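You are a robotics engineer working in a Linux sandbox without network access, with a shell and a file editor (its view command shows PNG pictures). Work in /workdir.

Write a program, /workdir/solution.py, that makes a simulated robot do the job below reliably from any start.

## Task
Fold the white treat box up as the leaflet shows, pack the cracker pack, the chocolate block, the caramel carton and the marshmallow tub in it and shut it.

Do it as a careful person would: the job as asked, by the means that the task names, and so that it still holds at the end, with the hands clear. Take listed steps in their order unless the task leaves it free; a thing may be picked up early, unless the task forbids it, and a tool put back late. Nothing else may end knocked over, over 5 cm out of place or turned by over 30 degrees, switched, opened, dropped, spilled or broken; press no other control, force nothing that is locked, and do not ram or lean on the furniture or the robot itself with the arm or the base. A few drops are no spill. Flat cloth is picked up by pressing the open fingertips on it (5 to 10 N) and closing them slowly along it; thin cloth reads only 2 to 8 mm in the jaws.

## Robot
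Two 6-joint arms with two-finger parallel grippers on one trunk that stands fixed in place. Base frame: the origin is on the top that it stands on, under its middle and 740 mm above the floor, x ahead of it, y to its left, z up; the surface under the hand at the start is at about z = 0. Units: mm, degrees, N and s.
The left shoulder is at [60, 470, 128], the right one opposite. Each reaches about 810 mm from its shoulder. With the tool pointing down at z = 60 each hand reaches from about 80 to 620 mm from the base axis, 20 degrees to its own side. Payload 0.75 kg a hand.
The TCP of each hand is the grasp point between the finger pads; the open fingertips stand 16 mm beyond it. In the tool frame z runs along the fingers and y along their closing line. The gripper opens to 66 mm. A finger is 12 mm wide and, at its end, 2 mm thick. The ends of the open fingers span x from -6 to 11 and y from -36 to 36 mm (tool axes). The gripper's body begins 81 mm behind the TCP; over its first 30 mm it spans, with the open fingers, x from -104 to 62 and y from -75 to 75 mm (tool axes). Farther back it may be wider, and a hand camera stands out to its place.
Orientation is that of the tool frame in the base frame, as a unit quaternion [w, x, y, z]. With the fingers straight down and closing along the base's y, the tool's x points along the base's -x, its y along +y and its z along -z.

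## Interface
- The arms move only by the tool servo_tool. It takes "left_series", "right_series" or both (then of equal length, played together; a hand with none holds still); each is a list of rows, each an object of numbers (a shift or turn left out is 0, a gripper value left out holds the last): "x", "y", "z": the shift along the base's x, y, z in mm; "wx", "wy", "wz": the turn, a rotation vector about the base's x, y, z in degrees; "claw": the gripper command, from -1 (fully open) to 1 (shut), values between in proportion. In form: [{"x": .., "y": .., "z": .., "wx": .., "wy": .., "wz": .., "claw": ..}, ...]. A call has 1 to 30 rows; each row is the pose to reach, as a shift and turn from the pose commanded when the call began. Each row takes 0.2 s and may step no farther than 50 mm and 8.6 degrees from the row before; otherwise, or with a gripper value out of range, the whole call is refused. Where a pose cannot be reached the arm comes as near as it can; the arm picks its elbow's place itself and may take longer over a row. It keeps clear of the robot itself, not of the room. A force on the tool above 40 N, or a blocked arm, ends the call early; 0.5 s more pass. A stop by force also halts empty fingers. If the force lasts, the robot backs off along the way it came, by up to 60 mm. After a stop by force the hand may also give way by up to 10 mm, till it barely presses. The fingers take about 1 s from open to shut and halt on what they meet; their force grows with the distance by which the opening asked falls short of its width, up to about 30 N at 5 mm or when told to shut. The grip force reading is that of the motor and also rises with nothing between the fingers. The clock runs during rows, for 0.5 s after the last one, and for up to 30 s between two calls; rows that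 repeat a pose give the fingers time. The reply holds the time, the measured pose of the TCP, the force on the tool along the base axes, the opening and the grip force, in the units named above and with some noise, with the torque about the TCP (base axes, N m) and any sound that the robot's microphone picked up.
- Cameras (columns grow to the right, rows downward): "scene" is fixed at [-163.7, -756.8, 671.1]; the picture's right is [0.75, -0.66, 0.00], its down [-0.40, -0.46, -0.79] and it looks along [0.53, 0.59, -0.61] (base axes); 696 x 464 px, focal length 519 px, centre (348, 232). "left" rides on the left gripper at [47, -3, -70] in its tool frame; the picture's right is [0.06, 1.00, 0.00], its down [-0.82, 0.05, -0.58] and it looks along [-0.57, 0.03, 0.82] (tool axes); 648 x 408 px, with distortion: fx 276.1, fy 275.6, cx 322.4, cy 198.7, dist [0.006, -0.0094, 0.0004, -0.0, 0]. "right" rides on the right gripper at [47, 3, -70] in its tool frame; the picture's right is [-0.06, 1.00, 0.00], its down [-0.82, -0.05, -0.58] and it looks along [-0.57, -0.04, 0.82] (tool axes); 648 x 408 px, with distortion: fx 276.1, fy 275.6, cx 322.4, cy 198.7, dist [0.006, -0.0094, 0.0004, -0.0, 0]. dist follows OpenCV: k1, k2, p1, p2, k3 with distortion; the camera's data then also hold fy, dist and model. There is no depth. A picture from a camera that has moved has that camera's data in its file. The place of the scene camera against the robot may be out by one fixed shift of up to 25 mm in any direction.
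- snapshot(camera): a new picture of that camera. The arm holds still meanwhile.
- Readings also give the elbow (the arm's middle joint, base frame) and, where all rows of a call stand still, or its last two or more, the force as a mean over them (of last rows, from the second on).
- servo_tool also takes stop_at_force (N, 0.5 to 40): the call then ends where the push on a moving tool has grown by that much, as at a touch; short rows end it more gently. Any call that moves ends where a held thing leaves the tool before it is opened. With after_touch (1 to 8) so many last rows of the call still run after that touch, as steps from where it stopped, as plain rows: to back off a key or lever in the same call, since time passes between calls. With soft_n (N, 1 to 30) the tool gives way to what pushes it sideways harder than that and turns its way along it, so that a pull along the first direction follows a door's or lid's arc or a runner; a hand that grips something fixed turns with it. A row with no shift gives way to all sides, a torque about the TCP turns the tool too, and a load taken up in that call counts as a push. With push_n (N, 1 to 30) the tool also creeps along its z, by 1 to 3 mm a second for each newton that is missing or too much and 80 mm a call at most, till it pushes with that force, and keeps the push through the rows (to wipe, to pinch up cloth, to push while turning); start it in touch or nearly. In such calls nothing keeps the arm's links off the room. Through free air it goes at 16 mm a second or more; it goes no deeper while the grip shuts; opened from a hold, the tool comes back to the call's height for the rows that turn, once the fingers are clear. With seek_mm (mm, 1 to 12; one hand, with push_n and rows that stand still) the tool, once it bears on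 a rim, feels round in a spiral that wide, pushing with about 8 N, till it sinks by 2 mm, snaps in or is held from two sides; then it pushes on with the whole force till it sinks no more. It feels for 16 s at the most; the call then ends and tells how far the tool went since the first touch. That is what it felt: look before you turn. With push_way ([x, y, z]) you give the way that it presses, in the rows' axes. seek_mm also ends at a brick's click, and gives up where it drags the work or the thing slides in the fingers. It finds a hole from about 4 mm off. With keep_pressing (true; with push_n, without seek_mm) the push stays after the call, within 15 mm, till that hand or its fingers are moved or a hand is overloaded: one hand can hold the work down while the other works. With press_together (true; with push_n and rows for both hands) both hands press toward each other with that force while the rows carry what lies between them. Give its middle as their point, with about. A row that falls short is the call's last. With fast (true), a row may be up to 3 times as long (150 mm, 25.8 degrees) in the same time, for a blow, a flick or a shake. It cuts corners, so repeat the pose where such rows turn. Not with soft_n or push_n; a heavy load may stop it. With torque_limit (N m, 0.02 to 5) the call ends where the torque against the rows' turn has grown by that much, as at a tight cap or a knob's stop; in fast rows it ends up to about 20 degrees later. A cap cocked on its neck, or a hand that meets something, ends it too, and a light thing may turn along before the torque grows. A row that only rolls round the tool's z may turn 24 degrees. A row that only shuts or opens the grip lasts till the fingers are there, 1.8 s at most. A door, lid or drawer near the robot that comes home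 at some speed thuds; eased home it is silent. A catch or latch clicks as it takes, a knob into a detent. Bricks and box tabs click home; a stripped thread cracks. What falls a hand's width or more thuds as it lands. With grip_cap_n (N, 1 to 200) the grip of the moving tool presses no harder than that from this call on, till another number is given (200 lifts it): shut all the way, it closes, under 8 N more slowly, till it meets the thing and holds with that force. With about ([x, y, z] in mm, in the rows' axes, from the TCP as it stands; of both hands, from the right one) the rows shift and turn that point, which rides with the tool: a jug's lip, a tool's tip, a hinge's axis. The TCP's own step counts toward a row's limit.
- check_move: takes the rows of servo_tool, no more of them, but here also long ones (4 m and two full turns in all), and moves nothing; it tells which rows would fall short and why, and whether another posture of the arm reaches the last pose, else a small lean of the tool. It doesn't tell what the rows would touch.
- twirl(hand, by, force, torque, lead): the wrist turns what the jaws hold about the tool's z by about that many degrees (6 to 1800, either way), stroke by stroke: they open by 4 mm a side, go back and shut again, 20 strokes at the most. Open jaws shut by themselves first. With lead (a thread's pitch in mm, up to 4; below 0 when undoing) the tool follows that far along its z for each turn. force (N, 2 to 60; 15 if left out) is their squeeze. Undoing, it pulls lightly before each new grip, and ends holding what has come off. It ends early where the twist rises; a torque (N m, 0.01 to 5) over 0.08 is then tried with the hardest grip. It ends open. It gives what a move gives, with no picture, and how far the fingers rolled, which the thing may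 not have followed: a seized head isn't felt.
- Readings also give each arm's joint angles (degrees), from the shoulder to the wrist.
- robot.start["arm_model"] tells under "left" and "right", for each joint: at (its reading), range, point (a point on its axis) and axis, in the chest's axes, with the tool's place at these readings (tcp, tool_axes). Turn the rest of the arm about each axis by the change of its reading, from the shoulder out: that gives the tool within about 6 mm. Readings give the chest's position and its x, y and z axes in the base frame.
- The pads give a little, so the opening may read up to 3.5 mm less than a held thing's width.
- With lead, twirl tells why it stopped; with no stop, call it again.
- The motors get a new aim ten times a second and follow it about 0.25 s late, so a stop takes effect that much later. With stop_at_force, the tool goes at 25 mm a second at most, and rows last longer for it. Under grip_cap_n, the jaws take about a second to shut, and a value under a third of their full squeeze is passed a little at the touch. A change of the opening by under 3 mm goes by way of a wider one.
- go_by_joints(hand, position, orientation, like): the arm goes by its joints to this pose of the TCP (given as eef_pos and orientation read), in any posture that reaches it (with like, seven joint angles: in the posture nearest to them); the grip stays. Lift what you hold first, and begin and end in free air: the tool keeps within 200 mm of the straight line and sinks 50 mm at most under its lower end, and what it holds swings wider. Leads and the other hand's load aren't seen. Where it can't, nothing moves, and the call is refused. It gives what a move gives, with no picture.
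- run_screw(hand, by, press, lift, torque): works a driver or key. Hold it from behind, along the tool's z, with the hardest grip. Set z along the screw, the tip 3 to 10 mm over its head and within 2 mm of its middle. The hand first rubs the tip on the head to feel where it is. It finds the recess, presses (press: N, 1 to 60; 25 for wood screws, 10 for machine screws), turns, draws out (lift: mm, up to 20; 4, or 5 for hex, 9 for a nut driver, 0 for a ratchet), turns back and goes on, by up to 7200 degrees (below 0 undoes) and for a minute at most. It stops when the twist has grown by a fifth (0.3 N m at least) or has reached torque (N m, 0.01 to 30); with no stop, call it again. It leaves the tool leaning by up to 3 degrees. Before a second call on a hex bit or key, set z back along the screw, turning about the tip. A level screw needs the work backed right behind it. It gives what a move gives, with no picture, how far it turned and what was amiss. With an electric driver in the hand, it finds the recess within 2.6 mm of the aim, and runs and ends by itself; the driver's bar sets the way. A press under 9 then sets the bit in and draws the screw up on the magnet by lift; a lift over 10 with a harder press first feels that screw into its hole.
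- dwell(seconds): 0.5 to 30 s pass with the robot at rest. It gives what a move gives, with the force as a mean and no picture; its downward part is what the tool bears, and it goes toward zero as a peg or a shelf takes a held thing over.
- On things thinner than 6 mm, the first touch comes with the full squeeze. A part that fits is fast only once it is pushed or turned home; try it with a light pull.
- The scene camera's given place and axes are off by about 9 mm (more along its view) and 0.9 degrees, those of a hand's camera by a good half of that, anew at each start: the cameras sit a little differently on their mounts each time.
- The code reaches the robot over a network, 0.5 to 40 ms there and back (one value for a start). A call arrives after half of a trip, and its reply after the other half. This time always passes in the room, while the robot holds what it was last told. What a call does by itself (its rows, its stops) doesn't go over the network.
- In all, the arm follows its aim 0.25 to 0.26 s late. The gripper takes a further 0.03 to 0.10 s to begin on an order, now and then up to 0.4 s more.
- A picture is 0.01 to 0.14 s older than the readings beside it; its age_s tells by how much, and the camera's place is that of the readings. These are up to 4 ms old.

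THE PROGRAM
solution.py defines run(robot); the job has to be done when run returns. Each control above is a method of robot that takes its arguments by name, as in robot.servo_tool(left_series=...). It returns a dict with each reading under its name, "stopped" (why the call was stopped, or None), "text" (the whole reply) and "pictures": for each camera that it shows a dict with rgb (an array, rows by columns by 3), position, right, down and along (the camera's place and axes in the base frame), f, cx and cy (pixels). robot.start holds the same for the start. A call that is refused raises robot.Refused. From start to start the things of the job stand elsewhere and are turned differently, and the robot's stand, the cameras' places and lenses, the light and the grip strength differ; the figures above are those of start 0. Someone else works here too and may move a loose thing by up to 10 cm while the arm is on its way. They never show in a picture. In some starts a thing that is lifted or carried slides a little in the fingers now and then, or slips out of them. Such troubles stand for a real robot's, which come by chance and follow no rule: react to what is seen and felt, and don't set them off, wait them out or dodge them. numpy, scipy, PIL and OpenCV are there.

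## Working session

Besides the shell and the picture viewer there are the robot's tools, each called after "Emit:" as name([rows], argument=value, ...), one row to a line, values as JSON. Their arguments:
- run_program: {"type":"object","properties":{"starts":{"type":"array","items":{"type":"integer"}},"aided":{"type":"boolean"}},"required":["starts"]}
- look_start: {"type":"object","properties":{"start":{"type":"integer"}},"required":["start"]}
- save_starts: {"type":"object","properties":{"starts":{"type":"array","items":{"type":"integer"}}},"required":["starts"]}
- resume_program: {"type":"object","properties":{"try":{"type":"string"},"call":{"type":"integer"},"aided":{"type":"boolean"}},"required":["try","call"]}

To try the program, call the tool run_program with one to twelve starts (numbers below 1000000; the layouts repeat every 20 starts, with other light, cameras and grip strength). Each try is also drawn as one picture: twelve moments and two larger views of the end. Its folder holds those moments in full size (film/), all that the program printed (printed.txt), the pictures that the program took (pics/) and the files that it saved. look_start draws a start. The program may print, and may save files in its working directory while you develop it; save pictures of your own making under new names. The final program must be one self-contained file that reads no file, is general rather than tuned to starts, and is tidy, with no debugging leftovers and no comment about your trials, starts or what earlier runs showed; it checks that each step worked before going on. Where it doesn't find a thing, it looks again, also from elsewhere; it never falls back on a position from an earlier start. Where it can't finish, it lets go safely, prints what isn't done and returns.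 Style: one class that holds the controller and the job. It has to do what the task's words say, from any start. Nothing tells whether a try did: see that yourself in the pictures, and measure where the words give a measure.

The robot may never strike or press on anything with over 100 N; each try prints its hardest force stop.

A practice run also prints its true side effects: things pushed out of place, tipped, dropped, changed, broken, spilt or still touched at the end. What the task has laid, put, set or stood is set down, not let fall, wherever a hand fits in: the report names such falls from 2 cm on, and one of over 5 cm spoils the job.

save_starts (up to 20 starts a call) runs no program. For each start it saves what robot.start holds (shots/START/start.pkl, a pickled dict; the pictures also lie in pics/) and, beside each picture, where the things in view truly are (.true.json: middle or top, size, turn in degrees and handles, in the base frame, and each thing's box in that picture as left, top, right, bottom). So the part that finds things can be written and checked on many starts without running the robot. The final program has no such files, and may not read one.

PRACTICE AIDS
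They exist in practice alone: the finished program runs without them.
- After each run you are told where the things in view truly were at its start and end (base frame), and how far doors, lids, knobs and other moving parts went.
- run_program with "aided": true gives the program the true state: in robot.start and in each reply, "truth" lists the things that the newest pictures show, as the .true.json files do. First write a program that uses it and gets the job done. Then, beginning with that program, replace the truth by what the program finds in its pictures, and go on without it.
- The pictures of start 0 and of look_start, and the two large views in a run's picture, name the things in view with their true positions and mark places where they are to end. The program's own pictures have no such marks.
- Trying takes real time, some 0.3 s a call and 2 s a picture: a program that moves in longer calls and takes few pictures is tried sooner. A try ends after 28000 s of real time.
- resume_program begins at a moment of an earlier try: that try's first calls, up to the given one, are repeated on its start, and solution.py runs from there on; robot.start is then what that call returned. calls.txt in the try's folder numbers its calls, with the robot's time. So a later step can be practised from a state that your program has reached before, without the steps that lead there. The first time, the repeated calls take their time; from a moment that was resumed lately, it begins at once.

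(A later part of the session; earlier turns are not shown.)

```bash
cd /workdir/src; python3 - <<'EOF'
import pickle,glob,numpy as np
for f in sorted(glob.glob('/workdir/runs/*/log.pkl')):
    try: L=pickle.load(open(f,'rb'))
    except Exception as e: continue
    last={}; low=0
    if not isinstance(L,list): continue
    for i,l in enumerate(L):
        if not isinstance(l,dict): break
        if 'left_eef_pos' in l and min(l['left_eef_pos'][2],l['right_eef_pos'][2])<75: low=i
        for t in l.get('truth',[]):
            if 'centre' in t:
                p=np.array(t['centre'][:2]); n=t['name']
                if n in last and np.linalg.norm(p-last[n][0])>12 and last[n][1]>low: print(f.split('/')[3],n,last[n][1],i,last[n][0].round(),p.round())
                last[n]=p,i+(i==0)
EOF
```

```text
003_start10 small coconut 1 0 [460. 529.] [460. 581.]
003_start30 small coconut 1 0 [460. 529.] [460. 581.]
004_start10 small coconut 1 0 [460. 529.] [460. 581.]
005_start10 small coconut 1 0 [460. 529.] [460. 581.]
006_start10 small coconut 1 0 [460. 529.] [460. 581.]
007_start10 small coconut 1 0 [460. 529.] [460. 581.]
008_start10 small coconut 1 0 [460. 529.] [460. 581.]
009_start10 small coconut 1 0 [460. 529.] [460. 581.]
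011_start10 small coconut 1 0 [460. 529.] [460. 581.]
012_start10 small coconut 1 0 [460. 529.] [460. 581.]
013_start10 small coconut 1 0 [460. 529.] [460. 581.]
014_start10 small coconut 1 0 [460. 529.] [460. 581.]
015_start10 small coconut 1 0 [460. 529.] [460. 581.]
016_start10 small coconut 1 0 [460. 529.] [460. 581.]
019_start10 small coconut 1 0 [460. 529.] [460. 581.]
020_start10 small coconut 1 0 [460. 529.] [460. 581.]
021_start10 small coconut 1 0 [460. 529.] [460. 581.]
022_start10 small coconut 1 0 [460. 529.] [460. 581.]
040_start10 white treat box 6 7 [288. 124.] [284. 207.]
040_start10 cracker pack 6 7 [259. 252.] [262. 335.]
040_start10 chocolate block 6 7 [376. 248.] [394. 312.]
040_start10 caramel carton 6 7 [356. 350.] [357. 363.]
040_start10 white treat box lid 6 7 [291.  70.] [271. 102.]
040_start10 white treat box lid flap 6 7 [288. 128.] [274. 123.]
040_start10 white treat box wall top 6 7 [283. 218.] [296. 300.]
040_start10 white treat box front wall 6 7 [283. 221.] [297. 303.]
040_start10 white treat box inner wall 6 7 [283. 214.] [296. 296.]
040_start10 white treat box left lid wing 6 7 [376.  92.] [359. 110.]
040_start10 white treat box right lid wing 6 7 [203.  83.] [187. 131.]
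040_start10 white treat box right side 6 7 [196. 119.] [193. 218.]
040_start10 white treat box back wall 6 7 [293.  28.] [271. 105.]
040_start10 white treat box lid 7 8 [271. 102.] [276. 146.]
040_start10 white treat box lid flap 7 8 [274. 123.] [283. 198.]
040_start10 white treat box left lid wing 7 8 [359. 110.] [363. 153.]
040_start10 white treat box right lid wing 7 8 [187. 131.] [192. 176.]
040_start10 white treat box lid 8 9 [276. 146.] [281. 185.]
040_start10 white treat box lid flap 8 9 [283. 198.] [292. 271.]
040_start10 white treat box left lid wing 8 9 [363. 153.] [368. 188.]
040_start10 white treat box right lid wing 8 9 [192. 176.] [196. 211.]
040_start10 white treat box lid 9 10 [281. 185.] [283. 200.]
040_start10 white treat box lid flap 9 10 [292. 271.] [296. 295.]
044_start10 white treat box 6 7 [279. 134.] [275. 119.]
044_start10 white treat box lid flap 6 7 [278. 216.] [274. 202.]
044_start10 white treat box wall top 6 7 [278. 228.] [274. 212.]
044_start10 white treat box inner wall 6 7 [278. 224.] [274. 208.]
044_start10 white treat box lid 6 7 [279. 129.] [276. 111.]
044_start10 white treat box front wall 6 7 [278. 231.] [274. 216.]
044_start10 white treat box left lid wing 6 7 [365. 132.] [362. 117.]
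044_start10 white treat box right lid wing 6 7 [191. 131.] [188. 114.]
044_start10 white treat box left side 6 7 [370. 135.] [367. 120.]
044_start10 white treat box right side 6 7 [187. 134.] [184. 117.]
044_start10 white treat box back wall 6 7 [279.  38.] [277.  21.]
044_start10 white treat box lid flap 9 10 [274. 188.] [275. 173.]
044_start10 white treat box lid flap 10 11 [275. 173.] [275. 154.]
044_start10 white treat box lid 10 11 [276.  89.] [276.  76.]
044_start10 white treat box lid flap 11 12 [275. 154.] [276. 103.]
044_start10 white treat box lid 11 12 [276.  76.] [277.  43.]
044_start10 white treat box left lid wing 11 12 [363.  93.] [363.  62.]
044_start10 white treat box right lid wing 11 12 [189.  90.] [189.  59.]
044_start10 white treat box lid 12 13 [277.  43.] [277.  30.]
044_start10 white treat box lid flap 12 13 [276. 103.] [276.  84.]
044_start10 white treat box right lid wing 12 13 [189.  59.] [190.  47.]
046_start10 white treat box lid flap 3 4 [271. 269.] [271. 284.]
046_start10 white treat box lid 4 5 [274. 188.] [275. 145.]
046_start10 white treat box left lid wing 4 5 [360. 199.] [360. 166.]
046_start10 white treat box lid flap 4 5 [271. 284.] [272. 202.]
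046_start10 white treat box right lid wing 4 5 [186. 195.] [187. 159.]
048_start100 small trunk ring 1 1 [210. 445.] [210. 530.]
048_start100 medium trunk ring 1 1 [290. 445.] [290. 530.]
048_start100 small trunk ring 1 2 [210. 530.] [210. 445.]
048_start100 medium trunk ring 1 2 [290. 530.] [290. 445.]
048_start100 small trunk ring 51 51 [210. 445.] [210. 530.]
048_start100 small trunk ring 51 58 [210. 530.] [210. 445.]
048_start100 small trunk ring 65 65 [210. 445.] [210. 530.]
048_start100 small trunk ring 65 66 [210. 530.] [210. 445.]
048_start100 small trunk ring 66 66 [210. 445.] [210. 530.]
048_start104 small trunk ring 1 1 [210. 395.] [210. 480.]
048_start104 medium trunk ring 1 1 [290. 395.] [290. 480.]
048_start104 small trunk ring 1 2 [210. 480.] [210. 395.]
048_start104 medium trunk ring 1 2 [290. 480.] [290. 395.]
048_start104 small trunk ring 2 2 [210. 395.] [210. 480.]
048_start104 medium trunk ring 2 2 [290. 395.] [290. 480.]
048_start104 small trunk ring 2 3 [210. 480.] [210. 395.]
048_start104 medium trunk ring 2 3 [290. 480.] [290. 395.]
048_start104 small trunk ring 11 11 [210. 395.] [210. 480.]
048_start104 medium trunk ring 11 11 [290. 395.] [290. 480.]
048_start104 small trunk ring 11 30 [210. 480.] [210. 395.]
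048_start104 medium trunk ring 11 30 [290. 480.] [290. 395.]
048_start104 small trunk ring 30 30 [210. 395.] [210. 480.]
048_start104 medium trunk ring 30 30 [290. 395.] [290. 480.]
048_start104 small trunk ring 30 33 [210. 480.] [210. 395.]
048_start104 medium trunk ring 30 33 [290. 480.] [290. 395.]
048_start104 small trunk ring 49 49 [210. 395.] [210. 480.]
048_start104 medium trunk ring 49 49 [290. 395.] [290. 480.]
048_start104 small trunk ring 49 50 [210. 480.] [210. 395.]
048_start104 medium trunk ring 49 50 [290. 480.] [290. 395.]
048_start104 small trunk ring 50 50 [210. 395.] [210. 480.]
048_start104 medium trunk ring 50 50 [290. 395.] [290. 480.]
048_start104 small trunk ring 50 51 [210. 480.] [210. 395.]
048_start104 medium trunk ring 50 51 [290. 480.] [290. 395.]
048_start104 small trunk ring 51 51 [210. 395.] [210. 480.]
048_start104 medium trunk ring 51 51 [290. 395.] [290. 480.]
048_start104 small trunk ring 51 56 [210. 480.] [210. 395.]
048_start104 medium trunk ring 51 58 [290. 480.] [290. 395.]
048_start104 small trunk ring 58 58 [210. 395.] [210. 480.]
048_start104 medium trunk ring 58 58 [290. 395.] [290. 480.]
048_start104 medium trunk ring 58 63 [290. 480.] [290. 395.]
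048_start104 small trunk ring 58 65 [210. 480.] [210. 395.]
048_start104 small trunk ring 65 65 [210. 395.] [210. 480.]
048_start104 medium trunk ring 65 65 [290. 395.] [290. 480.]
048_start104 small trunk ring 65 66 [210. 480.] [210. 395.]
048_start104 medium trunk ring 65 66 [290. 480.] [290. 395.]
048_start104 small trunk ring 66 66 [210. 395.] [210. 480.]
048_start104 medium trunk ring 66 66 [290. 395.] [290. 480.]
048_start108 small coconut 1 0 [410. 431.] [410. 379.]
048_start108 large trunk ring 1 0 [325. 480.] [325. 395.]
048_start108 medium trunk ring 1 1 [240. 395.] [240. 480.]
048_start108 large trunk ring 1 1 [325. 395.] [325. 480.]
048_start108 medium trunk ring 1 2 [240. 480.] [240. 395.]
048_start108 large trunk ring 1 2 [325. 480.] [325. 395.]
048_start108 medium trunk ring 50 50 [240. 395.] [240. 480.]
048_start108 medium trunk ring 50 51 [240. 480.] [240. 395.]
048_start108 medium trunk ring 51 51 [240. 395.] [240. 480.]
048_start108 medium trunk ring 51 58 [240. 480.] [240. 395.]
048_start108 small trunk ring 65 65 [160. 395.] [160. 480.]
048_start108 medium trunk ring 65 65 [240. 395.] [240. 480.]
048_start108 small trunk ring 65 66 [160. 480.] [160. 395.]
048_start108 medium trunk ring 65 66 [240. 480.] [240. 395.]
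048_start108 small trunk ring 66 66 [160. 395.] [160. 480.]
048_start108 medium trunk ring 66 66 [240. 395.] [240. 480.]
048_start109 medium trunk ring 30 30 [240. 395.] [240. 480.]
048_start109 medium trunk ring 30 35 [240. 480.] [240. 395.]
048_start109 medium trunk ring 49 49 [240. 395.] [240. 480.]
048_start109 medium trunk ring 49 50 [240. 480.] [240. 395.]
048_start109 medium trunk ring 50 50 [240. 395.] [240. 480.]
048_start109 medium trunk ring 50 51 [240. 480.] [240. 395.]
048_start109 medium trunk ring 51 51 [240. 395.] [240. 480.]
048_start109 medium trunk ring 51 58 [240. 480.] [240. 395.]
048_start109 small trunk ring 65 65 [160. 395.] [160. 480.]
048_start109 medium trunk ring 65 65 [240. 395.] [240. 480.]
048_start109 small trunk ring 65 66 [160. 480.] [160. 395.]
048_start109 medium trunk ring 65 66 [240. 480.] [240. 395.]
048_start109 small trunk ring 66 66 [160. 395.] [160. 480.]
048_start109 medium trunk ring 66 66 [240. 395.] [240. 480.]
049_start203 small coconut 1 0 [410. 431.] [410. 379.]
049_start203 large trunk ring 1 0 [325. 480.] [325. 395.]
049_start203 medium trunk ring 1 1 [240. 395.] [240. 480.]
049_start203 medium trunk ring 1 2 [240. 480.] [240. 395.]
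049_start203 medium trunk ring 7 7 [240. 395.] [240. 480.]
049_start203 medium trunk ring 7 8 [240. 480.] [240. 395.]
049_start203 medium trunk ring 8 8 [240. 395.] [240. 480.]
049_start203 medium trunk ring 8 9 [240. 480.] [240. 395.]
049_start203 medium trunk ring 9 9 [240. 395.] [240. 480.]
049_start203 medium trunk ring 9 10 [240. 480.] [240. 395.]
049_start203 medium trunk ring 10 10 [240. 395.] [240. 480.]
049_start203 medium trunk ring 10 11 [240. 480.] [240. 395.]
049_start204 small trunk ring 8 8 [210. 395.] [210. 480.]
049_start204 medium trunk ring 8 8 [290. 395.] [290. 480.]
049_start204 small trunk ring 8 9 [210. 480.] [210. 395.]
049_start204 medium trunk ring 8 9 [290. 480.] [290. 395.]
049_start204 small trunk ring 9 9 [210. 395.] [210. 480.]
049_start204 small trunk ring 9 10 [210. 480.] [210. 395.]
049_start204 small trunk ring 10 10 [210. 395.] [210. 480.]
049_start204 small trunk ring 10 11 [210. 480.] [210. 395.]
049_start204 small trunk ring 11 11 [210. 395.] [210. 480.]
049_start204 medium trunk ring 11 11 [290. 395.] [290. 480.]
049_start204 medium trunk ring 11 12 [290. 480.] [290. 395.]
049_start204 small trunk ring 11 14 [210. 480.] [210. 395.]
049_start208 large trunk ring 1 1 [325. 395.] [325. 480.]
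049_start208 small coconut 1 1 [410. 379.] [410. 431.]
049_start208 large trunk ring 1 2 [325. 480.] [325. 395.]
049_start208 small coconut 1 2 [410. 431.] [410. 379.]
049_start208 large trunk ring 2 2 [325. 395.] [325. 480.]
049_start208 large trunk ring 2 3 [325. 480.] [325. 395.]
049_start208 large trunk ring 5 5 [325. 395.] [325. 480.]
049_start208 large trunk ring 5 6 [325. 480.] [325. 395.]
049_start208 large trunk ring 6 6 [325. 395.] [325. 480.]
049_start208 large trunk ring 6 7 [325. 480.] [325. 395.]
049_start208 large trunk ring 7 7 [325. 395.] [325. 480.]
049_start208 small coconut 7 7 [410. 379.] [410. 431.]
049_start208 large trunk ring 7 8 [325. 480.] [325. 395.]
049_start208 small coconut 7 8 [410. 431.] [410. 379.]
049_start208 medium trunk ring 8 8 [240. 395.] [240. 480.]
049_start208 large trunk ring 8 8 [325. 395.] [325. 480.]
049_start208 medium trunk ring 8 9 [240. 480.] [240. 395.]
049_start208 large trunk ring 8 9 [325. 480.] [325. 395.]
050_start204 small trunk ring 8 8 [210. 395.] [210. 480.]
050_start204 medium trunk ring 8 8 [290. 395.] [290. 480.]
050_start204 small trunk ring 8 9 [210. 480.] [210. 395.]
050_start204 medium trunk ring 8 9 [290. 480.] [290. 395.]
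050_start204 small trunk ring 9 9 [210. 395.] [210. 480.]
050_start204 medium trunk ring 9 9 [290. 395.] [290. 480.]
050_start204 small trunk ring 9 10 [210. 480.] [210. 395.]
050_start204 medium trunk ring 9 10 [290. 480.] [290. 395.]
050_start204 small trunk ring 10 10 [210. 395.] [210. 480.]
050_start204 medium trunk ring 10 10 [290. 395.] [290. 480.]
050_start204 small trunk ring 10 11 [210. 480.] [210. 395.]
050_start204 medium trunk ring 10 11 [290. 480.] [290. 395.]
050_start204 small trunk ring 11 11 [210. 395.] [210. 480.]
050_start204 medium trunk ring 11 11 [290. 395.] [290. 480.]
050_start204 medium trunk ring 11 12 [290. 480.] [290. 395.]
050_start204 small trunk ring 11 14 [210. 480.] [210. 395.]
050_start204 small coconut 64 64 [460. 379.] [460. 431.]
050_start204 small coconut 64 69 [460. 431.] [460. 379.]
050_start204 small trunk ring 84 84 [210. 395.] [210. 480.]
050_start204 medium trunk ring 84 84 [290. 395.] [290. 480.]
050_start204 small trunk ring 84 85 [210. 480.] [210. 395.]
050_start204 medium trunk ring 84 85 [290. 480.] [290. 395.]
050_start204 small trunk ring 90 90 [210. 395.] [210. 480.]
050_start204 medium trunk ring 90 90 [290. 395.] [290. 480.]
050_start204 small trunk ring 90 91 [210. 480.] [210. 395.]
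050_start204 medium trunk ring 90 91 [290. 480.] [290. 395.]
050_start204 small trunk ring 91 91 [210. 395.] [210. 480.]
050_start204 medium trunk ring 91 91 [290. 395.] [290. 480.]
050_start204 small coconut 92 92 [460. 379.] [460. 431.]
050_start204 small coconut 92 93 [460. 431.] [460. 379.]
050_start204 small coconut 105 105 [460. 379.] [460. 431.]
050_start204 small coconut 105 106 [460. 431.] [460. 379.]
050_start204 small coconut 106 106 [460. 379.] [460. 431.]
050_start204 small coconut 106 107 [460. 431.] [460. 379.]
050_start204 small coconut 107 107 [460. 379.] [460. 431.]
050_start204 small coconut 107 108 [460. 431.] [460. 379.]
050_start204 small coconut 108 108 [460. 379.] [460. 431.]
050_start204 small coconut 108 109 [460. 431.] [460. 379.]
050_start204 small coconut 109 109 [460. 379.] [460. 431.]
050_start204 small coconut 109 110 [460. 431.] [460. 379.]
050_start204 small trunk ring 124 124 [210. 395.] [210. 480.]
050_start204 small trunk ring 124 125 [210. 480.] [210. 395.]
050_start204 large trunk ring 145 145 [375. 479.] [375. 395.]
050_start204 medium trunk ring 145 145 [290. 480.] [290. 395.]
050_start204 small coconut 145 145 [460. 431.] [460. 379.]
050_start204 small trunk ring 145 145 [210. 480.] [210. 395.]
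050_start204 large trunk ring 145 146 [375. 395.] [375. 479.]
050_start204 small coconut 145 146 [460. 379.] [460. 431.]
050_start204 medium trunk ring 145 146 [290. 395.] [290. 480.]
050_start204 large trunk ring 146 146 [375. 479.] [375. 395.]
050_start204 small coconut 146 146 [460. 431.] [460. 379.]
050_start204 medium trunk ring 146 146 [290. 480.] [290. 395.]
050_start204 small trunk ring 145 146 [210. 395.] [210. 480.]
050_start204 small trunk ring 146 146 [210. 480.] [210. 395.]
050_start204 large trunk ring 146 147 [375. 395.] [375. 479.]
050_start204 small coconut 146 147 [460. 379.] [460. 431.]
050_start204 large trunk ring 147 147 [375. 479.] [375. 395.]
050_start204 medium trunk ring 146 147 [290. 395.] [290. 480.]
050_start204 small coconut 147 147 [460. 431.] [460. 379.]
050_start204 medium trunk ring 147 147 [290. 480.] [290. 395.]
050_start204 small trunk ring 146 147 [210. 395.] [210. 480.]
050_start204 small trunk ring 147 147 [210. 480.] [210. 395.]
050_start204 large trunk ring 147 148 [375. 395.] [375. 479.]
050_start204 small coconut 147 148 [460. 379.] [460. 431.]
050_start204 large trunk ring 148 148 [375. 479.] [375. 395.]
050_start204 medium trunk ring 147 148 [290. 395.] [290. 480.]
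050_start204 small coconut 148 148 [460. 431.] [460. 379.]
050_start204 medium trunk ring 148 148 [290. 480.] [290. 395.]
050_start204 small trunk ring 147 148 [210. 395.] [210. 480.]
050_start204 small trunk ring 148 148 [210. 480.] [210. 395.]
050_start204 large trunk ring 148 149 [375. 395.] [375. 479.]
050_start204 small coconut 148 149 [460. 379.] [460. 431.]
050_start204 large trunk ring 149 149 [375. 479.] [375. 395.]
050_start204 medium trunk ring 148 149 [290. 395.] [290. 480.]
050_start204 small coconut 149 149 [460. 431.] [460. 379.]
050_start204 medium trunk ring 149 149 [290. 480.] [290. 395.]
050_start204 small trunk ring 148 149 [210. 395.] [210. 480.]
050_start204 small trunk ring 149 149 [210. 480.] [210. 395.]
050_start204 large trunk ring 149 150 [375. 395.] [375. 479.]
050_start204 small coconut 149 150 [460. 379.] [460. 431.]
050_start204 large trunk ring 150 150 [375. 479.] [375. 395.]
050_start204 medium trunk ring 149 150 [290. 395.] [290. 480.]
050_start204 small coconut 150 150 [460. 431.] [460. 379.]
050_start204 medium trunk ring 150 150 [290. 480.] [290. 395.]
050_start204 medium trunk ring 151 151 [290. 395.] [290. 480.]
050_start204 medium trunk ring 151 152 [290. 480.] [290. 395.]
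050_start204 medium trunk ring 167 167 [290. 395.] [290. 480.]
050_start204 medium trunk ring 167 168 [290. 480.] [290. 395.]
050_start204 medium trunk ring 168 168 [290. 395.] [290. 480.]
050_start204 medium trunk ring 168 169 [290. 480.] [290. 395.]
050_start204 medium trunk ring 169 169 [290. 395.] [290. 480.]
051_start201 small coconut 155 155 [410. 479.] [410. 531.]
051_start201 small coconut 155 156 [410. 531.] [410. 479.]
051_start201 small coconut 156 156 [410. 479.] [410. 531.]
051_start201 small coconut 156 157 [410. 531.] [410. 479.]
051_start201 small coconut 157 157 [410. 479.] [410. 531.]
051_start201 small coconut 157 158 [410. 531.] [410. 479.]
051_start201 small coconut 158 158 [410. 479.] [410. 531.]
051_start201 small coconut 158 159 [410. 531.] [410. 479.]
051_start201 small coconut 159 159 [410. 479.] [410. 531.]
051_start203 small coconut 1 0 [410. 431.] [410. 379.]
051_start203 large trunk ring 1 0 [325. 480.] [325. 395.]
051_start203 medium trunk ring 1 1 [240. 395.] [240. 480.]
051_start203 medium trunk ring 1 2 [240. 480.] [240. 395.]
051_start203 medium trunk ring 7 7 [240. 395.] [240. 480.]
051_start203 medium trunk ring 7 8 [240. 480.] [240. 395.]
051_start203 medium trunk ring 8 8 [240. 395.] [240. 480.]
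051_start203 medium trunk ring 8 9 [240. 480.] [240. 395.]
051_start203 medium trunk ring 55 55 [240. 395.] [240. 480.]
051_start203 medium trunk ring 55 56 [240. 480.] [240. 395.]
051_start203 medium trunk ring 56 56 [240. 395.] [240. 480.]
051_start203 small coconut 63 63 [410. 379.] [410. 431.]
051_start203 small coconut 63 64 [410. 431.] [410. 379.]
051_start203 small coconut 64 64 [410. 379.] [410. 431.]
051_start203 small trunk ring 100 100 [160. 395.] [160. 480.]
051_start203 small trunk ring 100 101 [160. 480.] [160. 395.]
051_start203 small trunk ring 101 101 [160. 395.] [160. 480.]
051_start203 small trunk ring 101 102 [160. 480.] [160. 395.]
051_start203 small trunk ring 102 102 [160. 395.] [160. 480.]
051_start203 small trunk ring 102 103 [160. 480.] [160. 395.]
051_start203 small trunk ring 103 103 [160. 395.] [160. 480.]
051_start203 small trunk ring 103 104 [160. 480.] [160. 395.]
051_start203 small trunk ring 104 104 [160. 395.] [160. 480.]
051_start203 small coconut 138 138 [410. 379.] [410. 431.]
051_start203 small coconut 138 139 [410. 431.] [410. 379.]
051_start203 small coconut 139 139 [410. 379.] [410. 431.]
051_start203 small coconut 139 140 [410. 431.] [410. 379.]
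051_start203 small coconut 140 140 [410. 379.] [410. 431.]
051_start203 small coconut 140 141 [410. 431.] [410. 379.]
051_start203 small coconut 141 141 [410. 379.] [410. 431.]
051_start203 small coconut 141 142 [410. 431.] [410. 379.]
051_start203 small coconut 142 142 [410. 379.] [410. 431.]
051_start203 small coconut 142 143 [410. 431.] [410. 379.]
051_start203 small coconut 143 143 [410. 379.] [410. 431.]
051_start203 small coconut 143 144 [410. 431.] [410. 379.]
051_start203 small coconut 144 144 [410. 379.] [410. 431.]
051_start203 small coconut 144 145 [410. 431.] [410. 379.]
051_start203 small coconut 145 145 [410. 379.] [410. 431.]
051_start203 small coconut 145 146 [410. 431.] [410. 379.]
051_start203 small coconut 146 146 [410. 379.] [410. 431.]
051_start203 small coconut 155 155 [410. 379.] [410. 431.]
051_start203 small coconut 159 159 [410. 379.] [410. 431.]
051_start203 small coconut 159 160 [410. 431.] [410. 379.]
051_start203 small coconut 160 160 [410. 379.] [410. 431.]
051_start203 small coconut 160 161 [410. 431.] [410. 379.]
051_start203 small coconut 161 161 [410. 379.] [410. 431.]
051_start203 small coconut 161 162 [410. 431.] [410. 379.]
051_start203 small coconut 162 162 [410. 379.] [410. 431.]
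051_start203 small coconut 162 163 [410. 431.] [410. 379.]
051_start203 small coconut 163 163 [410. 379.] [410. 431.]
051_start203 small coconut 163 164 [410. 431.] [410. 379.]
051_start203 small coconut 164 164 [410. 379.] [410. 431.]
051_start203 large trunk ring 164 164 [325. 395.] [325. 480.]
051_start203 large trunk ring 164 165 [325. 480.] [325. 395.]
051_start204 small trunk ring 8 8 [210. 395.] [210. 480.]
051_start204 medium trunk ring 8 8 [290. 395.] [290. 480.]
051_start204 small trunk ring 8 9 [210. 480.] [210. 395.]
051_start204 medium trunk ring 8 9 [290. 480.] [290. 395.]
051_start204 small trunk ring 9 9 [210. 395.] [210. 480.]
051_start204 medium trunk ring 9 9 [290. 395.] [290. 480.]
051_start204 small trunk ring 9 10 [210. 480.] [210. 395.]
051_start204 medium trunk ring 9 10 [290. 480.] [290. 395.]
051_start204 small trunk ring 10 10 [210. 395.] [210. 480.]
051_start204 medium trunk ring 10 10 [290. 395.] [290. 480.]
051_start204 small trunk ring 10 11 [210. 480.] [210. 395.]
051_start204 medium trunk ring 10 11 [290. 480.] [290. 395.]
051_start204 small trunk ring 11 11 [210. 395.] [210. 480.]
051_start204 medium trunk ring 11 11 [290. 395.] [290. 480.]
051_start204 medium trunk ring 11 12 [290. 480.] [290. 395.]
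051_start204 small trunk ring 11 14 [210. 480.] [210. 395.]
051_start204 small coconut 63 63 [460. 379.] [460. 431.]
051_start204 small coconut 63 68 [460. 431.] [460. 379.]
051_start204 small trunk ring 83 83 [210. 395.] [210. 480.]
051_start204 medium trunk ring 83 83 [290. 395.] [290. 480.]
051_start204 small trunk ring 83 84 [210. 480.] [210. 395.]
051_start204 medium trunk ring 83 84 [290. 480.] [290. 395.]
051_start204 small trunk ring 89 89 [210. 395.] [210. 480.]
051_start204 medium trunk ring 89 89 [290. 395.] [290. 480.]
051_start204 small trunk ring 89 90 [210. 480.] [210. 395.]
051_start204 medium trunk ring 89 90 [290. 480.] [290. 395.]
051_start204 small trunk ring 90 90 [210. 395.] [210. 480.]
051_start204 medium trunk ring 90 90 [290. 395.] [290. 480.]
051_start204 small coconut 91 91 [460. 379.] [460. 431.]
051_start204 small coconut 91 92 [460. 431.] [460. 379.]
051_start204 small coconut 104 104 [460. 379.] [460. 431.]
051_start204 small coconut 104 105 [460. 431.] [460. 379.]
051_start204 small coconut 105 105 [460. 379.] [460. 431.]
051_start204 small coconut 105 106 [460. 431.] [460. 379.]
051_start204 small coconut 106 106 [460. 379.] [460. 431.]
051_start204 small coconut 106 107 [460. 431.] [460. 379.]
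051_start204 small coconut 107 107 [460. 379.] [460. 431.]
051_start204 small coconut 107 108 [460. 431.] [460. 379.]
051_start204 small coconut 108 108 [460. 379.] [460. 431.]
051_start204 small coconut 108 109 [460. 431.] [460. 379.]
051_start204 small coconut 109 109 [460. 379.] [460. 431.]
051_start204 small trunk ring 123 123 [210. 395.] [210. 480.]
051_start204 small trunk ring 123 124 [210. 480.] [210. 395.]
051_start204 small trunk ring 145 145 [210. 395.] [210. 480.]
051_start204 small trunk ring 145 146 [210. 480.] [210. 395.]
051_start204 small trunk ring 146 146 [210. 395.] [210. 480.]
051_start204 small trunk ring 146 147 [210. 480.] [210. 395.]
051_start204 small trunk ring 147 147 [210. 395.] [210. 480.]
051_start204 small trunk ring 147 148 [210. 480.] [210. 395.]
051_start204 small trunk ring 419 419 [210. 395.] [210. 480.]
051_start204 small trunk ring 419 420 [210. 480.] [210. 395.]
051_start204 small trunk ring 432 432 [210. 395.] [210. 480.]
051_start204 small trunk ring 432 433 [210. 480.] [210. 395.]
053_start250 small coconut 1 0 [460. 529.] [460. 581.]
054_start203 small coconut 1 0 [410. 431.] [410. 379.]
054_start203 large trunk ring 1 0 [325. 480.] [325. 395.]
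054_start203 medium trunk ring 1 1 [240. 395.] [240. 480.]
054_start203 medium trunk ring 1 2 [240. 480.] [240. 395.]
054_start203 medium trunk ring 7 7 [240. 395.] [240. 480.]
054_start203 medium trunk ring 7 8 [240. 480.] [240. 395.]
054_start203 medium trunk ring 8 8 [240. 395.] [240. 480.]
054_start203 medium trunk ring 8 9 [240. 480.] [240. 395.]
054_start203 medium trunk ring 9 9 [240. 395.] [240. 480.]
054_start203 medium trunk ring 9 10 [240. 480.] [240. 395.]
054_start203 medium trunk ring 10 10 [240. 395.] [240. 480.]
054_start203 medium trunk ring 10 11 [240. 480.] [240. 395.]
054_start203 medium trunk ring 54 54 [240. 395.] [240. 480.]
054_start203 medium trunk ring 54 55 [240. 480.] [240. 395.]
054_start203 medium trunk ring 55 55 [240. 395.] [240. 480.]
054_start203 small coconut 62 62 [410. 379.] [410. 431.]
054_start203 small coconut 62 63 [410. 431.] [410. 379.]
054_start203 small coconut 63 63 [410. 379.] [410. 431.]
054_start203 small trunk ring 99 99 [160. 395.] [160. 480.]
054_start203 small trunk ring 99 100 [160. 480.] [160. 395.]
054_start203 small trunk ring 100 100 [160. 395.] [160. 480.]
054_start203 small trunk ring 100 101 [160. 480.] [160. 395.]
054_start203 small trunk ring 101 101 [160. 395.] [160. 480.]
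054_start203 small trunk ring 101 102 [160. 480.] [160. 395.]
054_start203 small trunk ring 102 102 [160. 395.] [160. 480.]
054_start203 small trunk ring 102 103 [160. 480.] [160. 395.]
054_start203 small trunk ring 103 103 [160. 395.] [160. 480.]
054_start203 small coconut 137 137 [410. 379.] [410. 431.]
054_start203 small coconut 137 138 [410. 431.] [410. 379.]
054_start203 small coconut 138 138 [410. 379.] [410. 431.]
054_start203 small coconut 138 139 [410. 431.] [410. 379.]
054_start203 small coconut 139 139 [410. 379.] [410. 431.]
054_start203 small coconut 139 140 [410. 431.] [410. 379.]
054_start203 small coconut 140 140 [410. 379.] [410. 431.]
054_start203 small coconut 140 141 [410. 431.] [410. 379.]
054_start203 small coconut 141 141 [410. 379.] [410. 431.]
054_start203 small coconut 141 142 [410. 431.] [410. 379.]
054_start203 small coconut 142 142 [410. 379.] [410. 431.]
054_start203 small coconut 142 143 [410. 431.] [410. 379.]
054_start203 small coconut 143 143 [410. 379.] [410. 431.]
054_start203 small coconut 143 144 [410. 431.] [410. 379.]
054_start203 small coconut 144 144 [410. 379.] [410. 431.]
054_start203 small coconut 144 145 [410. 431.] [410. 379.]
054_start203 small coconut 145 145 [410. 379.] [410. 431.]
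054_start203 small coconut 158 158 [410. 379.] [410. 431.]
054_start203 small coconut 158 159 [410. 431.] [410. 379.]
054_start203 small coconut 159 159 [410. 379.] [410. 431.]
054_start203 small coconut 159 160 [410. 431.] [410. 379.]
054_start203 small coconut 160 160 [410. 379.] [410. 431.]
054_start203 small coconut 160 161 [410. 431.] [410. 379.]
054_start203 small coconut 161 161 [410. 379.] [410. 431.]
054_start203 small coconut 161 162 [410. 431.] [410. 379.]
054_start203 small coconut 162 162 [410. 379.] [410. 431.]
054_start203 small coconut 162 163 [410. 431.] [410. 379.]
054_start203 small coconut 163 163 [410. 379.] [410. 431.]
054_start203 large trunk ring 163 163 [325. 395.] [325. 480.]
054_start203 large trunk ring 163 164 [325. 480.] [325. 395.]
058_start203 small trunk ring 451 451 [160. 395.] [160. 480.]
058_start203 small trunk ring 451 452 [160. 480.] [160. 395.]
058_start203 small trunk ring 452 452 [160. 395.] [160. 480.]
058_start203 small trunk ring 452 453 [160. 480.] [160. 395.]
058_start203 small trunk ring 453 453 [160. 395.] [160. 480.]
058_start203 small trunk ring 453 454 [160. 480.] [160. 395.]
058_start203 small trunk ring 454 454 [160. 395.] [160. 480.]
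058_start203 small trunk ring 458 458 [160. 395.] [160. 480.]
058_start203 marshmallow tub 458 459 [ 50. 267.] [328.  54.]
058_start203 cracker pack 490 491 [507. 176.] [270.  43.]
058_start203 small coconut 514 515 [410. 431.] [410. 379.]
058_start203 small coconut 515 515 [410. 379.] [410. 431.]
058_start203 small coconut 515 516 [410. 431.] [410. 379.]
058_start203 small coconut 516 516 [410. 379.] [410. 431.]
058_start203 small coconut 516 517 [410. 431.] [410. 379.]
058_start203 small coconut 517 517 [410. 379.] [410. 431.]
058_start203 small coconut 517 518 [410. 431.] [410. 379.]
058_start203 small coconut 518 518 [410. 379.] [410. 431.]
058_start203 small coconut 518 519 [410. 431.] [410. 379.]
058_start203 small coconut 519 519 [410. 379.] [410. 431.]
058_start203 small coconut 519 520 [410. 431.] [410. 379.]
058_start203 small coconut 520 520 [410. 379.] [410. 431.]
058_start203 small coconut 520 521 [410. 431.] [410. 379.]
058_start203 small coconut 521 521 [410. 379.] [410. 431.]
058_start203 small coconut 525 525 [410. 379.] [410. 431.]
058_start203 caramel carton 525 526 [519. 282.] [263. 117.]
058_start203 chocolate block 620 621 [586. 344.] [453. 228.]
058_start203 chocolate block 621 622 [453. 228.] [334. 121.]
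058_start203 medium trunk ring 669 669 [240. 395.] [240. 480.]
```

```bash
cd /workdir/src; python3 - <<'EOF'
from ed import *
f='c_see.py'
sub(f,'''        sight = eye[rim.panel] - rim.point
''','''        light[0] -= .5 * (angles["front wall"] > 75)
        sight = eye[rim.panel] - rim.point
''')
sub(f,'''        dark lines of slots and of cut edges."""''','''        dark lines of slots and of cut edges. Between its walls the floor lies in shade."""''')
f='e_track.py'
between(f,'    def locate(','    def vote(','''    def locate(self, hand, *arguments, **options):
        self.stand_by(OTHER[hand])
        self.watch(hand, *arguments, **options)

    def watch(self, hand, x, y, tool, *panels, height=75):
        """Looks down on a point of the box from three sides, and finds its pose and the angles of
        these panels. If the box is not where it was, looks again from higher up."""
        for doubt in 0, 1, 2, 1:
            views, expected = [], self.box
            for offset in (60, 55, -65), (60, -55, -65), (0, 0, 0):
                place = vec(x, y, height + 25 * doubt) + tool @ offset
                self.travel(hand, *self.at(*place, tool)[:2], over=height)
                views.append(self.look(hand))
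            if self.fit_box(views, panels, doubt) and norm(self.box - expected) < 45:
                return
        raise InterruptedError("the box is not to be made out")

''')
between(f,'    def fit_box(',None,'''    def fit_box(self, views, panels, doubt):
        """Takes the box's pose and these panels' angles from the views, if the model fits them."""
        loose = set(panels)
        for name, (parent, *_) in PANELS.items():
            loose |= {name} if parent in loose else set()
        guesses = [self.box + 50 * vec(*shift, 0) for shift in product(range(-doubt, doubt + 1), repeat=2)]
        box = max((self.vote(views, self.vote(views, guess, loose, 32), loose, 12) for guess in guesses),
                  key=lambda pose: self.agreement(views, pose, self.angles, loose))
        box = self.refine(views, box, self.angles, but=loose)[0]
        folds = [dict(zip(panels, values))
                 for values in product(*(FOLDS[name.split()[-1]] for name in panels))]
        for fold in folds if "wall top" in panels else ():
            fold["inner wall"] = fold["wall top"]
        angles = max(({**self.angles, **fold} for fold in folds),
                     key=lambda state: self.agreement(views, box, state))
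        free = [name for name in PANELS if angles[name] or name in folds[0] or name.endswith(" ear")]
        box, angles, self.share = self.refine(views, box, angles, free)
        if self.share > .45:
            self.box = box
            self.angles.update({name: angles[name] for name in folds[0]})
        return self.share > .45
''')
sub(f,'def agreement(self, views, box, angles):','def agreement(self, views, box, angles, but=()):')
sub(f,'[self.card_edges(view, box, angles) for view in views], (box, angles),','[self.card_edges(view, box, angles, but) for view in views], (box, angles),')
sub(f,', but=(), reaches=(6, 3, 2)):',', but=()):'); sub(f,'len(free)), reaches)','len(free)), (6, 3, 2))')
sub('c_see.py','shown &= ~np.isin(np.array(list(PANELS))[rim.panel], but)','shown &= np.array([name not in but for name in PANELS])[rim.panel]')
f='b_arm.py'
sub(f,'jaw=14, settle=1,','jaw=14, settle=2,')
sub(f,'(tip, tool, opening, force))\n','(tip, tool, opening, force), settle=1)\n')
f='d_treats.py'
sub(f,'self.move(hand, (tip, tool), step=10)','self.move(hand, (tip, tool), step=8, settle=4)')
sub(f,'self.move(hand, (tip + 10 * UP, tool), step=15)','self.move(hand, (tip + 12 * UP, tool), step=15)')
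sub(f,'step=5, settle=2)','step=5, settle=3)')
sub(f,'self.locate(LEFT, 0, 40, ACROSS[LEFT])','self.locate(LEFT, 0, 85, ACROSS[LEFT], height=100)')
f='f_fold.py'
sub(f,'''            self.move(hand, at(tilt, OPEN, inset, PRESS), at(tilt, OPEN, inset, PRESS, 56), jaw=1.5,
                      settle=0, grip_cap_n=12)''','''            self.move(hand, at(tilt - self.ramp, OPEN, inset, PRESS), at(tilt, OPEN, inset, PRESS, 56), jaw=1.5,
                      settle=0, grip_cap_n=12)''')
sub(f,'(-2.3, -2.6, -2, -3)[self.attempt % 4]','self.tilt')
sub(f,'''                              for angle, a, span in leg), settle=0''','''                              for angle, a, span in leg[::-1][::self.skip if flat else 1][::-1]), settle=0''')
sub(f,'self.locate(LEFT, 0, 160, DOWN, "inner wall")','self.locate(LEFT, 0, 150, DOWN, "wall top")')
sub(f,'''        if wall > 80 and bend > 160:
''','''        if wall > 80 and bend > 150:
            self.angles.update({name: 89. for name, angle in self.angles.items() if angle > 60})
''')
sub(f,'''        self.locate(LEFT, 0, 40, ACROSS[LEFT], "back wall")
        if self.angles["back wall"] > 25:''','''        self.locate(LEFT, 0, 70, ACROSS[LEFT], "back wall", height=100)
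        if self.angles["back wall"] > 20:''')
sub(f,'''                self.travel(RIGHT, *at(0, 40)[:3])
''','''                self.travel(RIGHT, *at(0, 40, 60)[:3])
                self.approach(RIGHT, at(0, 40))
''')
sub(f,'''        self.fit_box([self.look(LEFT)], ("lid", "flap"))
''','''        self.angles.update({"back wall": 90., "lid": 62., "far wing": 90., "near wing": 90., "flap": 60.})
        self.watch(LEFT, -10, 135, DOWN, height=160)
        self.angles["flap"] = 88.
''')
# dev harness
f='dbg.py'
between(f,'    def fit_box(','    def slide(','''    def fit_box(s,views,panels,doubt):
        r=s.robot
        if r.box is not None and panels: r.snapshot(camera='scene')
        r.log[-1]['fit']=(len(views),panels,s.box.copy(),dict(s.angles))
        ok=super().fit_box(views,panels,doubt); P=list(panels)+['inner wall']*('wall top' in panels)
        if r.box is not None:
            e=s.box-r.box-s.shift; e[2]=wrap(e[2]); bad=[SN[n]+'~%.0f/%.0f'%(s.angles[n],r.ang(n)) for n in P if abs(s.angles[n]-r.ang(n))>(4 if len(P)<2 else 15)]
            s.note+=' |'+r.tell()+(' ERR%s'%e.round().astype(int) if norm(e)>6 else '')+' '.join(['']+bad)
            if globals().get('CHEAT') and (norm(e)>6 or bad or not ok):
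                s.box=r.box+s.shift; s.box[2]=wrap(s.box[2]); s.angles.update({n:r.ang(n) for n in P}); ok=True
        else: s.note+=' |'+' '.join('%.0f'%s.angles[n] for n in P)
        if s.share<.55: s.note+=' share%.2f'%s.share
        return ok
    def stroke(s,hand,tool,crease,out,length,start,*a):
        g=np.random.default_rng(s.robot.n+int(s.box[0]*100)); s.ramp,s.tilt=((1.2,-2.1),(1.2,-2.5),(0,-2.3),(0,-2.8))[g.integers(4)]; s.skip=1+g.integers(2)
        s.lift=start<6 and (([k for k,p in PANELS.items() if p[1]==tuple(crease) and k!='wall top']+['inner wall'])[0],hand,(s.ramp,s.tilt,s.skip)); super().stroke(hand,tool,crease,out,length,start,*a)
''')
sub(f,'''        finally:
            if s.robot.verbose:''','''        finally:
            if k.get('grip_cap_n')==12 and s.lift: s.robot.log[-1]['lift']=s.lift
            if s.robot.verbose:''')
sub(f,"' '.join('%s=%.0f'%kv for kv in new.items())","' '.join('%s%.0f'%kv for kv in new.items() if kv[1]>0 or kv[0][-1]!='E')")
sub(f,"s.note+=' carry %s%s>%s'%(grip[0][0],s.treats[name][:2].round(),target[:2].round())","s.note+=' '+grip[0][0]")
sub(f,'''            finally: print(n0,'#',' '.join(title.split()[:1]+title.split()[2:4]),s.note,file=s.robot.out,flush=True)''','''            finally: print(n0,'#'+''.join(w[0] for w in title.split() if w!='the')+s.note,file=s.robot.out,flush=True)''')
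sub('ev.py','J.fit_box(V,P)','J.fit_box(V,P,0)'); sub('ov.py',"c['panels']))","c['panels']),0)")
sub('dryfix.py','lambda s,v,p:None','lambda s,v,p,d:True')
between('ev.py',"    for c,(b,a,sh,t)",None,'''    G={}
    for c,(b,a,sh,t) in zip(C,R):
        e=wrap(b-c['tbox']); P=list(c['panels']); T=c['tang']
        da=[a[n]-T[n]+(a['inner wall']-T['inner wall'])*(n=='wall top')+(a['wall top']-T['wall top'])*(n=='inner wall')+(a['back wall']-T['back wall'])*(n=='lid') for n in P]
        G.setdefault(tuple(n.replace('far ','').replace('near ','') for n in P) or c['st']['k']//4,[]).append([*e,sh,t,*da])
        if norm(e)>5 or sh<.5 or da and max(map(abs,da))>(4 if len(P)<2 else 9): print(c['d'][:3]+c['d'][9:],c['n'],e.round(1),'%.2f'%sh,' '.join('%s %.0f/%.0f'%(SN[n],a[n],T[n]) for n in P))
    for k,g in G.items(): g=np.array(g); print(k,len(g),'mean',np.delete(g,3,1).mean(0),'sd',np.delete(g,[3,4],1).std(0),'share %.2f %.2f'%(g[:,3].min(),g[:,3].mean()))
''')
EOF
export OMP_NUM_THREADS=1 OPENBLAS_NUM_THREADS=1; python3 ev.py '05[3-8]' | tr -s ' ' | head -40
```

```text
Traceback (most recent call last):
  File "/workdir/src/ev.py", line 12, in <module>
    G.setdefault(tuple(n.replace('far ','').replace('near ','') for n in P) or c['st']['k']//4,[]).append([*e,sh,t,*da])
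                                                                               ~~~~~~~~~~~~^^~
TypeError: unsupported operand type(s) for //: 'NoneType' and 'int'
```

```bash
cd /workdir/src; sed -i "s|c\['st'\]\['k'\]//4|(c['st']['k'] or 0)//8|" ev.py; export OMP_NUM_THREADS=1 OPENBLAS_NUM_THREADS=1; python3 ev.py '05[3478]' | tr -s ' ' | tail -40
```

```text
053250 47 [7.6 0.6 0.3] 1.01 
053250 53 [14.8 1.6 0.3] 1.01 
053250 59 [17.8 1.8 0.3] 1.01 
053250 65 [22.8 2.6 0.9] 1.01 
053250 71 [34.4 3. 1.2] 1.01 
053250 77 [37. 3.2 1.2] 1.01 
053250 83 [43.2 3.8 1.1] 1.01 
053250 89 [47.8 4.6 0.8] 1.01 
053250 98 [ 3.6 0.6 -0.3] 0.17 
053250 104 [0. 0. 0.] 0.17 
054203 536 [ 0.8 -0.9 0.1] 0.72 FW 72/59
057203 572 [ 1.7 -0.1 -0.2] 0.80 FW 72/51
057203 596 [ 1. -0. -0.] 0.86 FW 37/42
057203 620 [ 1.2 -0.1 -0.1] 0.85 FW 35/40
057203 644 [ 0.9 -1. 0. ] 0.88 FW 32/40
057203 668 [ 1. -1.5 0.1] 0.85 FW 33/40
057203 692 [ 1.2 -1.1 0. ] 0.90 FW 34/40
057203 716 [ 1.1 -1.5 0.1] 0.88 FW 33/40
057203 740 [ 1.2 -0.9 0. ] 0.88 FW 33/40
057203 764 [1.1 0.2 0. ] 0.84 FW 35/40
058203 593 [ 1.5 -0.7 0. ] 0.80 FW 72/90 WT 63/80
058203 986 [ 2.7 -1.3 0.1] 0.69 BW 26/0
058203 1113 [ 3.2 -4.1 0.1] 0.70 
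058203 1209 [3. 1. 0.4] 0.61 BW 16/28 LID 12/-1
058203 1217 [-0.5 -0.8 -0. ] 0.41 LID -1/62 FL 59/59
058203 1234 [4.3 6.2 0.1] 0.75 BW 84/88 LID 99/94
0 54 mean [18.7 2.8 0.4 3.1] sd [16.2 4.8 0.5] share 0.16 0.84
('side',) 29 mean [ 0.7 0. 0.1 1. -0.3] sd [0.4 0.5 0.1 0.9] share 0.77 0.94
('front ear',) 10 mean [0.9 0.9 0. 1.7 0.5] sd [0.3 0.2 0.1 0.6] share 0.85 0.88
('inner wall',) 4 mean [ 0.4 0.4 -0.3 1. -0.9] sd [1.3 0.3 0.5 0.9] share 0.68 0.79
('front wall',) 18 mean [ 1.1 -0.4 0. 1. -0.9] sd [0.2 0.7 0.1 7. ] share 0.72 0.85
('front wall', 'wall top') 2 mean [ 1.3 -0.4 -0. 6. -11.6 -17.4] sd [ 0.2 0.2 0.1 5.9 21.6] share 0.80 0.84
1 1 mean [1.4 0.6 0. 0.9] sd [0. 0. 0.] share 0.76 0.76
('back ear',) 5 mean [ 1. -0.9 0.2 1.4 0.1] sd [0.1 0.5 0. 0.6] share 0.69 0.74
('wing',) 15 mean [ 1.4 -1.2 0. 1.6 -0.7] sd [0.3 0.9 0.2 1.5] share 0.58 0.67
('flap',) 6 mean [ 1.2 -0.8 0.2 1.1 -1.6] sd [0.4 0.2 0.2 0.7] share 0.75 0.79
('back wall',) 3 mean [ 2.9 -1.1 -0. 1.5 7.9] sd [ 0.3 0.8 0.1 12.5] share 0.61 0.67
2 12 mean [ 2.9 -2.3 -0.1 1. ] sd [0.2 0.8 0.1] share 0.65 0.69
('back wall', 'lid') 2 mean [ 3.6 3.6 0.2 6. -7.9 1.2] sd [0.7 2.6 0.2 3.5 0.2] share 0.61 0.68
('lid', 'flap') 1 mean [ -0.5 -0.8 -0. 2.8 -125.3 0.1] sd [0. 0. 0. 0. 0.] share 0.41 0.41
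```

```bash
cd /workdir/src; sed -i 's/light\[0\] -= .5 \* (angles\["front wall"\] > 75)/light[0] -= .48 * (self.angles["inner wall"] > 85)/' c_see.py; sed -i 's/mont(ims,3,.8)/mont(ims,3,.7)/' ov.py; python3 ov.py 057:528 058:868 && echo ok
```

```text
ok
```

View /workdir/tmp/a.png

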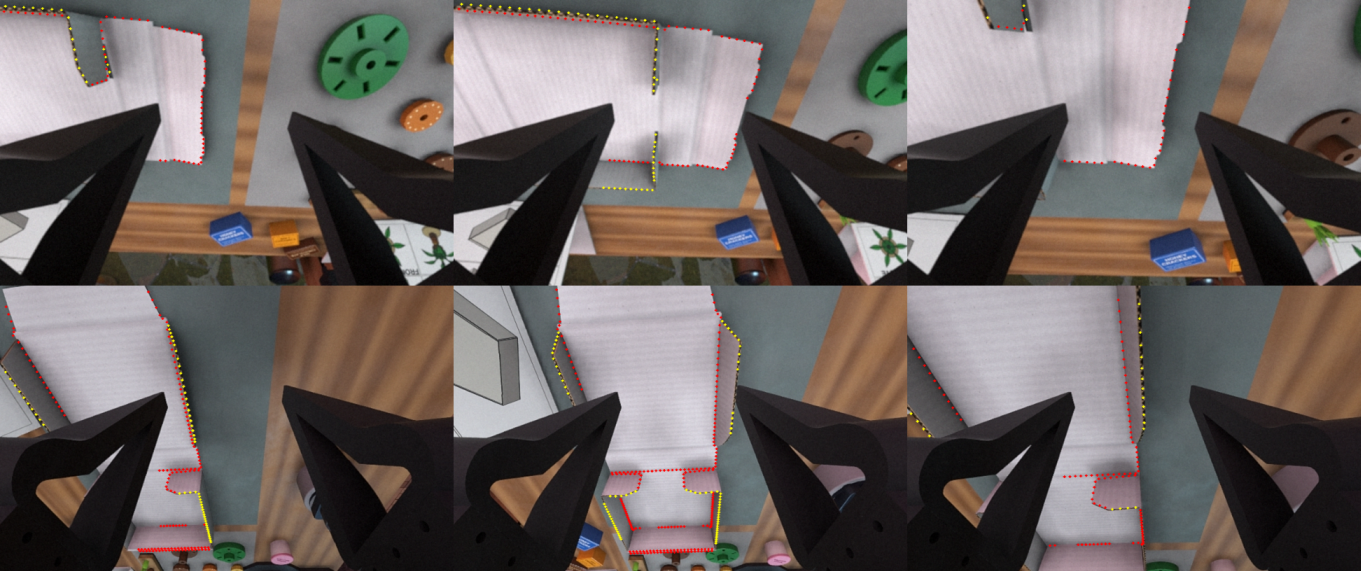

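```bash
cd /workdir/src; python3 - <<'EOF'
from ed import *
sub('c_see.py','        light[0] -= .48 * (self.angles["inner wall"] > 85)\n','')
sub('c_see.py',' Between its walls the floor lies in shade.','')
sub('f_fold.py','self.locate(LEFT, 0, 110, ACROSS[LEFT], "front wall", "wall top", height=110)','self.locate(LEFT, -20, 105, DOWN, "front wall", "wall top", height=110)')
sub('f_fold.py','self.locate(LEFT, 0, 150, DOWN, "wall top")','self.locate(LEFT, -20, 150, DOWN, "wall top", height=85)')
sub('dbg.py','if r.box is not None and panels:','if r.box is not None:')
sub('dryfix.py',"D.view=","D.lift=0\nD.view=")
EOF
./mk.sh x2.py; export OMP_NUM_THREADS=1 OPENBLAS_NUM_THREADS=1; (python3 dry.py all0 > ../tmp/d0.txt 2>&1 & python3 dry.py all1 > ../tmp/d1.txt 2>&1; wait); cat ../tmp/d0.txt ../tmp/d1.txt | cut -c1-900 | head -50
```

```text
numpy/linalg/_linalg.py:2431: RuntimeWarning: invalid value encountered in det
  r = _umath_linalg.det(a, signature=signature)
0
2
4
6
8
10
12
14
14
lg/_linalg.py", line 1862, in svd
    u, s, vh = gufunc(a, signature=signature)
               ~~~~~~^^^^^^^^^^^^^^^^^^^^^^^^
    raise LinAlgError("SVD did not converge")
numpy.linalg.LinAlgError: SVD did not converge


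16
18
dry done
1 raising far side:z=5; raising near side:z=12; turning far front ear in:leaf=6; turning far back ear in:gap=9; turning near back ear in:gap=8; turning near back ear in:pole=15; creasing far wing:z=10; creasing near wing:z=15;
3 raising far side:z=5; raising near side:z=12; turning far back ear in:gap=9; turning near back ear in:gap=8; turning near back ear in:pole=15; creasing far wing:z=10; creasing near wing:z=15;
5
7
9 setting marshmallow tub aside:leaf=15;
11
13
15
17
19
dry done
```

```bash
cd /workdir/src; sed -i 's/traceback.format_exc()\[-700:\]/"".join(l for l in traceback.format_exc().splitlines(True) if "^^" not in l and "nix" not in l)[-900:]/' dbg.py; ./mk.sh x2.py; python3 dry.py 14 >/dev/null 2>&1; cat ../tmp/14/out.txt | cut -c1-200; python3 - <<'EOF'
import json,glob
for f in glob.glob('/workdir/shots/14/pics/*scene*.true.json'):
    for t in json.load(open(f))['things']:
        if t['name'] in('white treat box','marshmallow tub','cracker pack','caramel carton','chocolate block'): print(t['name'],t['centre'],t['yaw'])
EOF
```

```text
0 #ffc survey
56 #ft survey
88 #smta l
107 #scpa l
128 #scca l
146 #scba l
165 #sctm
176 and, *way, (end, tool, opening), (tip, tool, opening, force), settle=1)
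  File "/workdir/solution.py", line 318, in move
    self.move_both({hand: waypoints}, **options)
  File "/workdir/solution.py", line 1403, in move_both
    try: super().move_both(ways,**k)
  File "/workdir/solution.py", line 295, in move_both
    for hand, path in self.interpolate(ways, step, turn, jaw).items()}
  File "/workdir/solution.py", line 257, in interpolate
    leg = new[0] - old[0], rotvec(new[1] @ old[1].T), new[2] - old[2], new[3] - old[3]
  File "/workdir/solution.py", line 51, in rotvec
    return np.degrees(Rotation.from_matrix(matrix).as_rotvec())
  File "scipy/spatial/transform/_rotation.pyx", line 1159, in scipy.spatial.transform._rotation.Rotation.from_matrix
    u, s, vh = gufunc(a, signature=signature)
    raise LinAlgError("SVD did not converge")
numpy.linalg.LinAlgError: SVD did not converge

white treat box [300.0, -170.0, 2.0] 145.0
cracker pack [188.0, 26.0, 15.0] -46.0
chocolate block [356.0, 96.0, 10.0] -133.0
caramel carton [194.0, 218.0, 15.0] 3.0
marshmallow tub [499.0, 60.0, 18.0] -171.0
```

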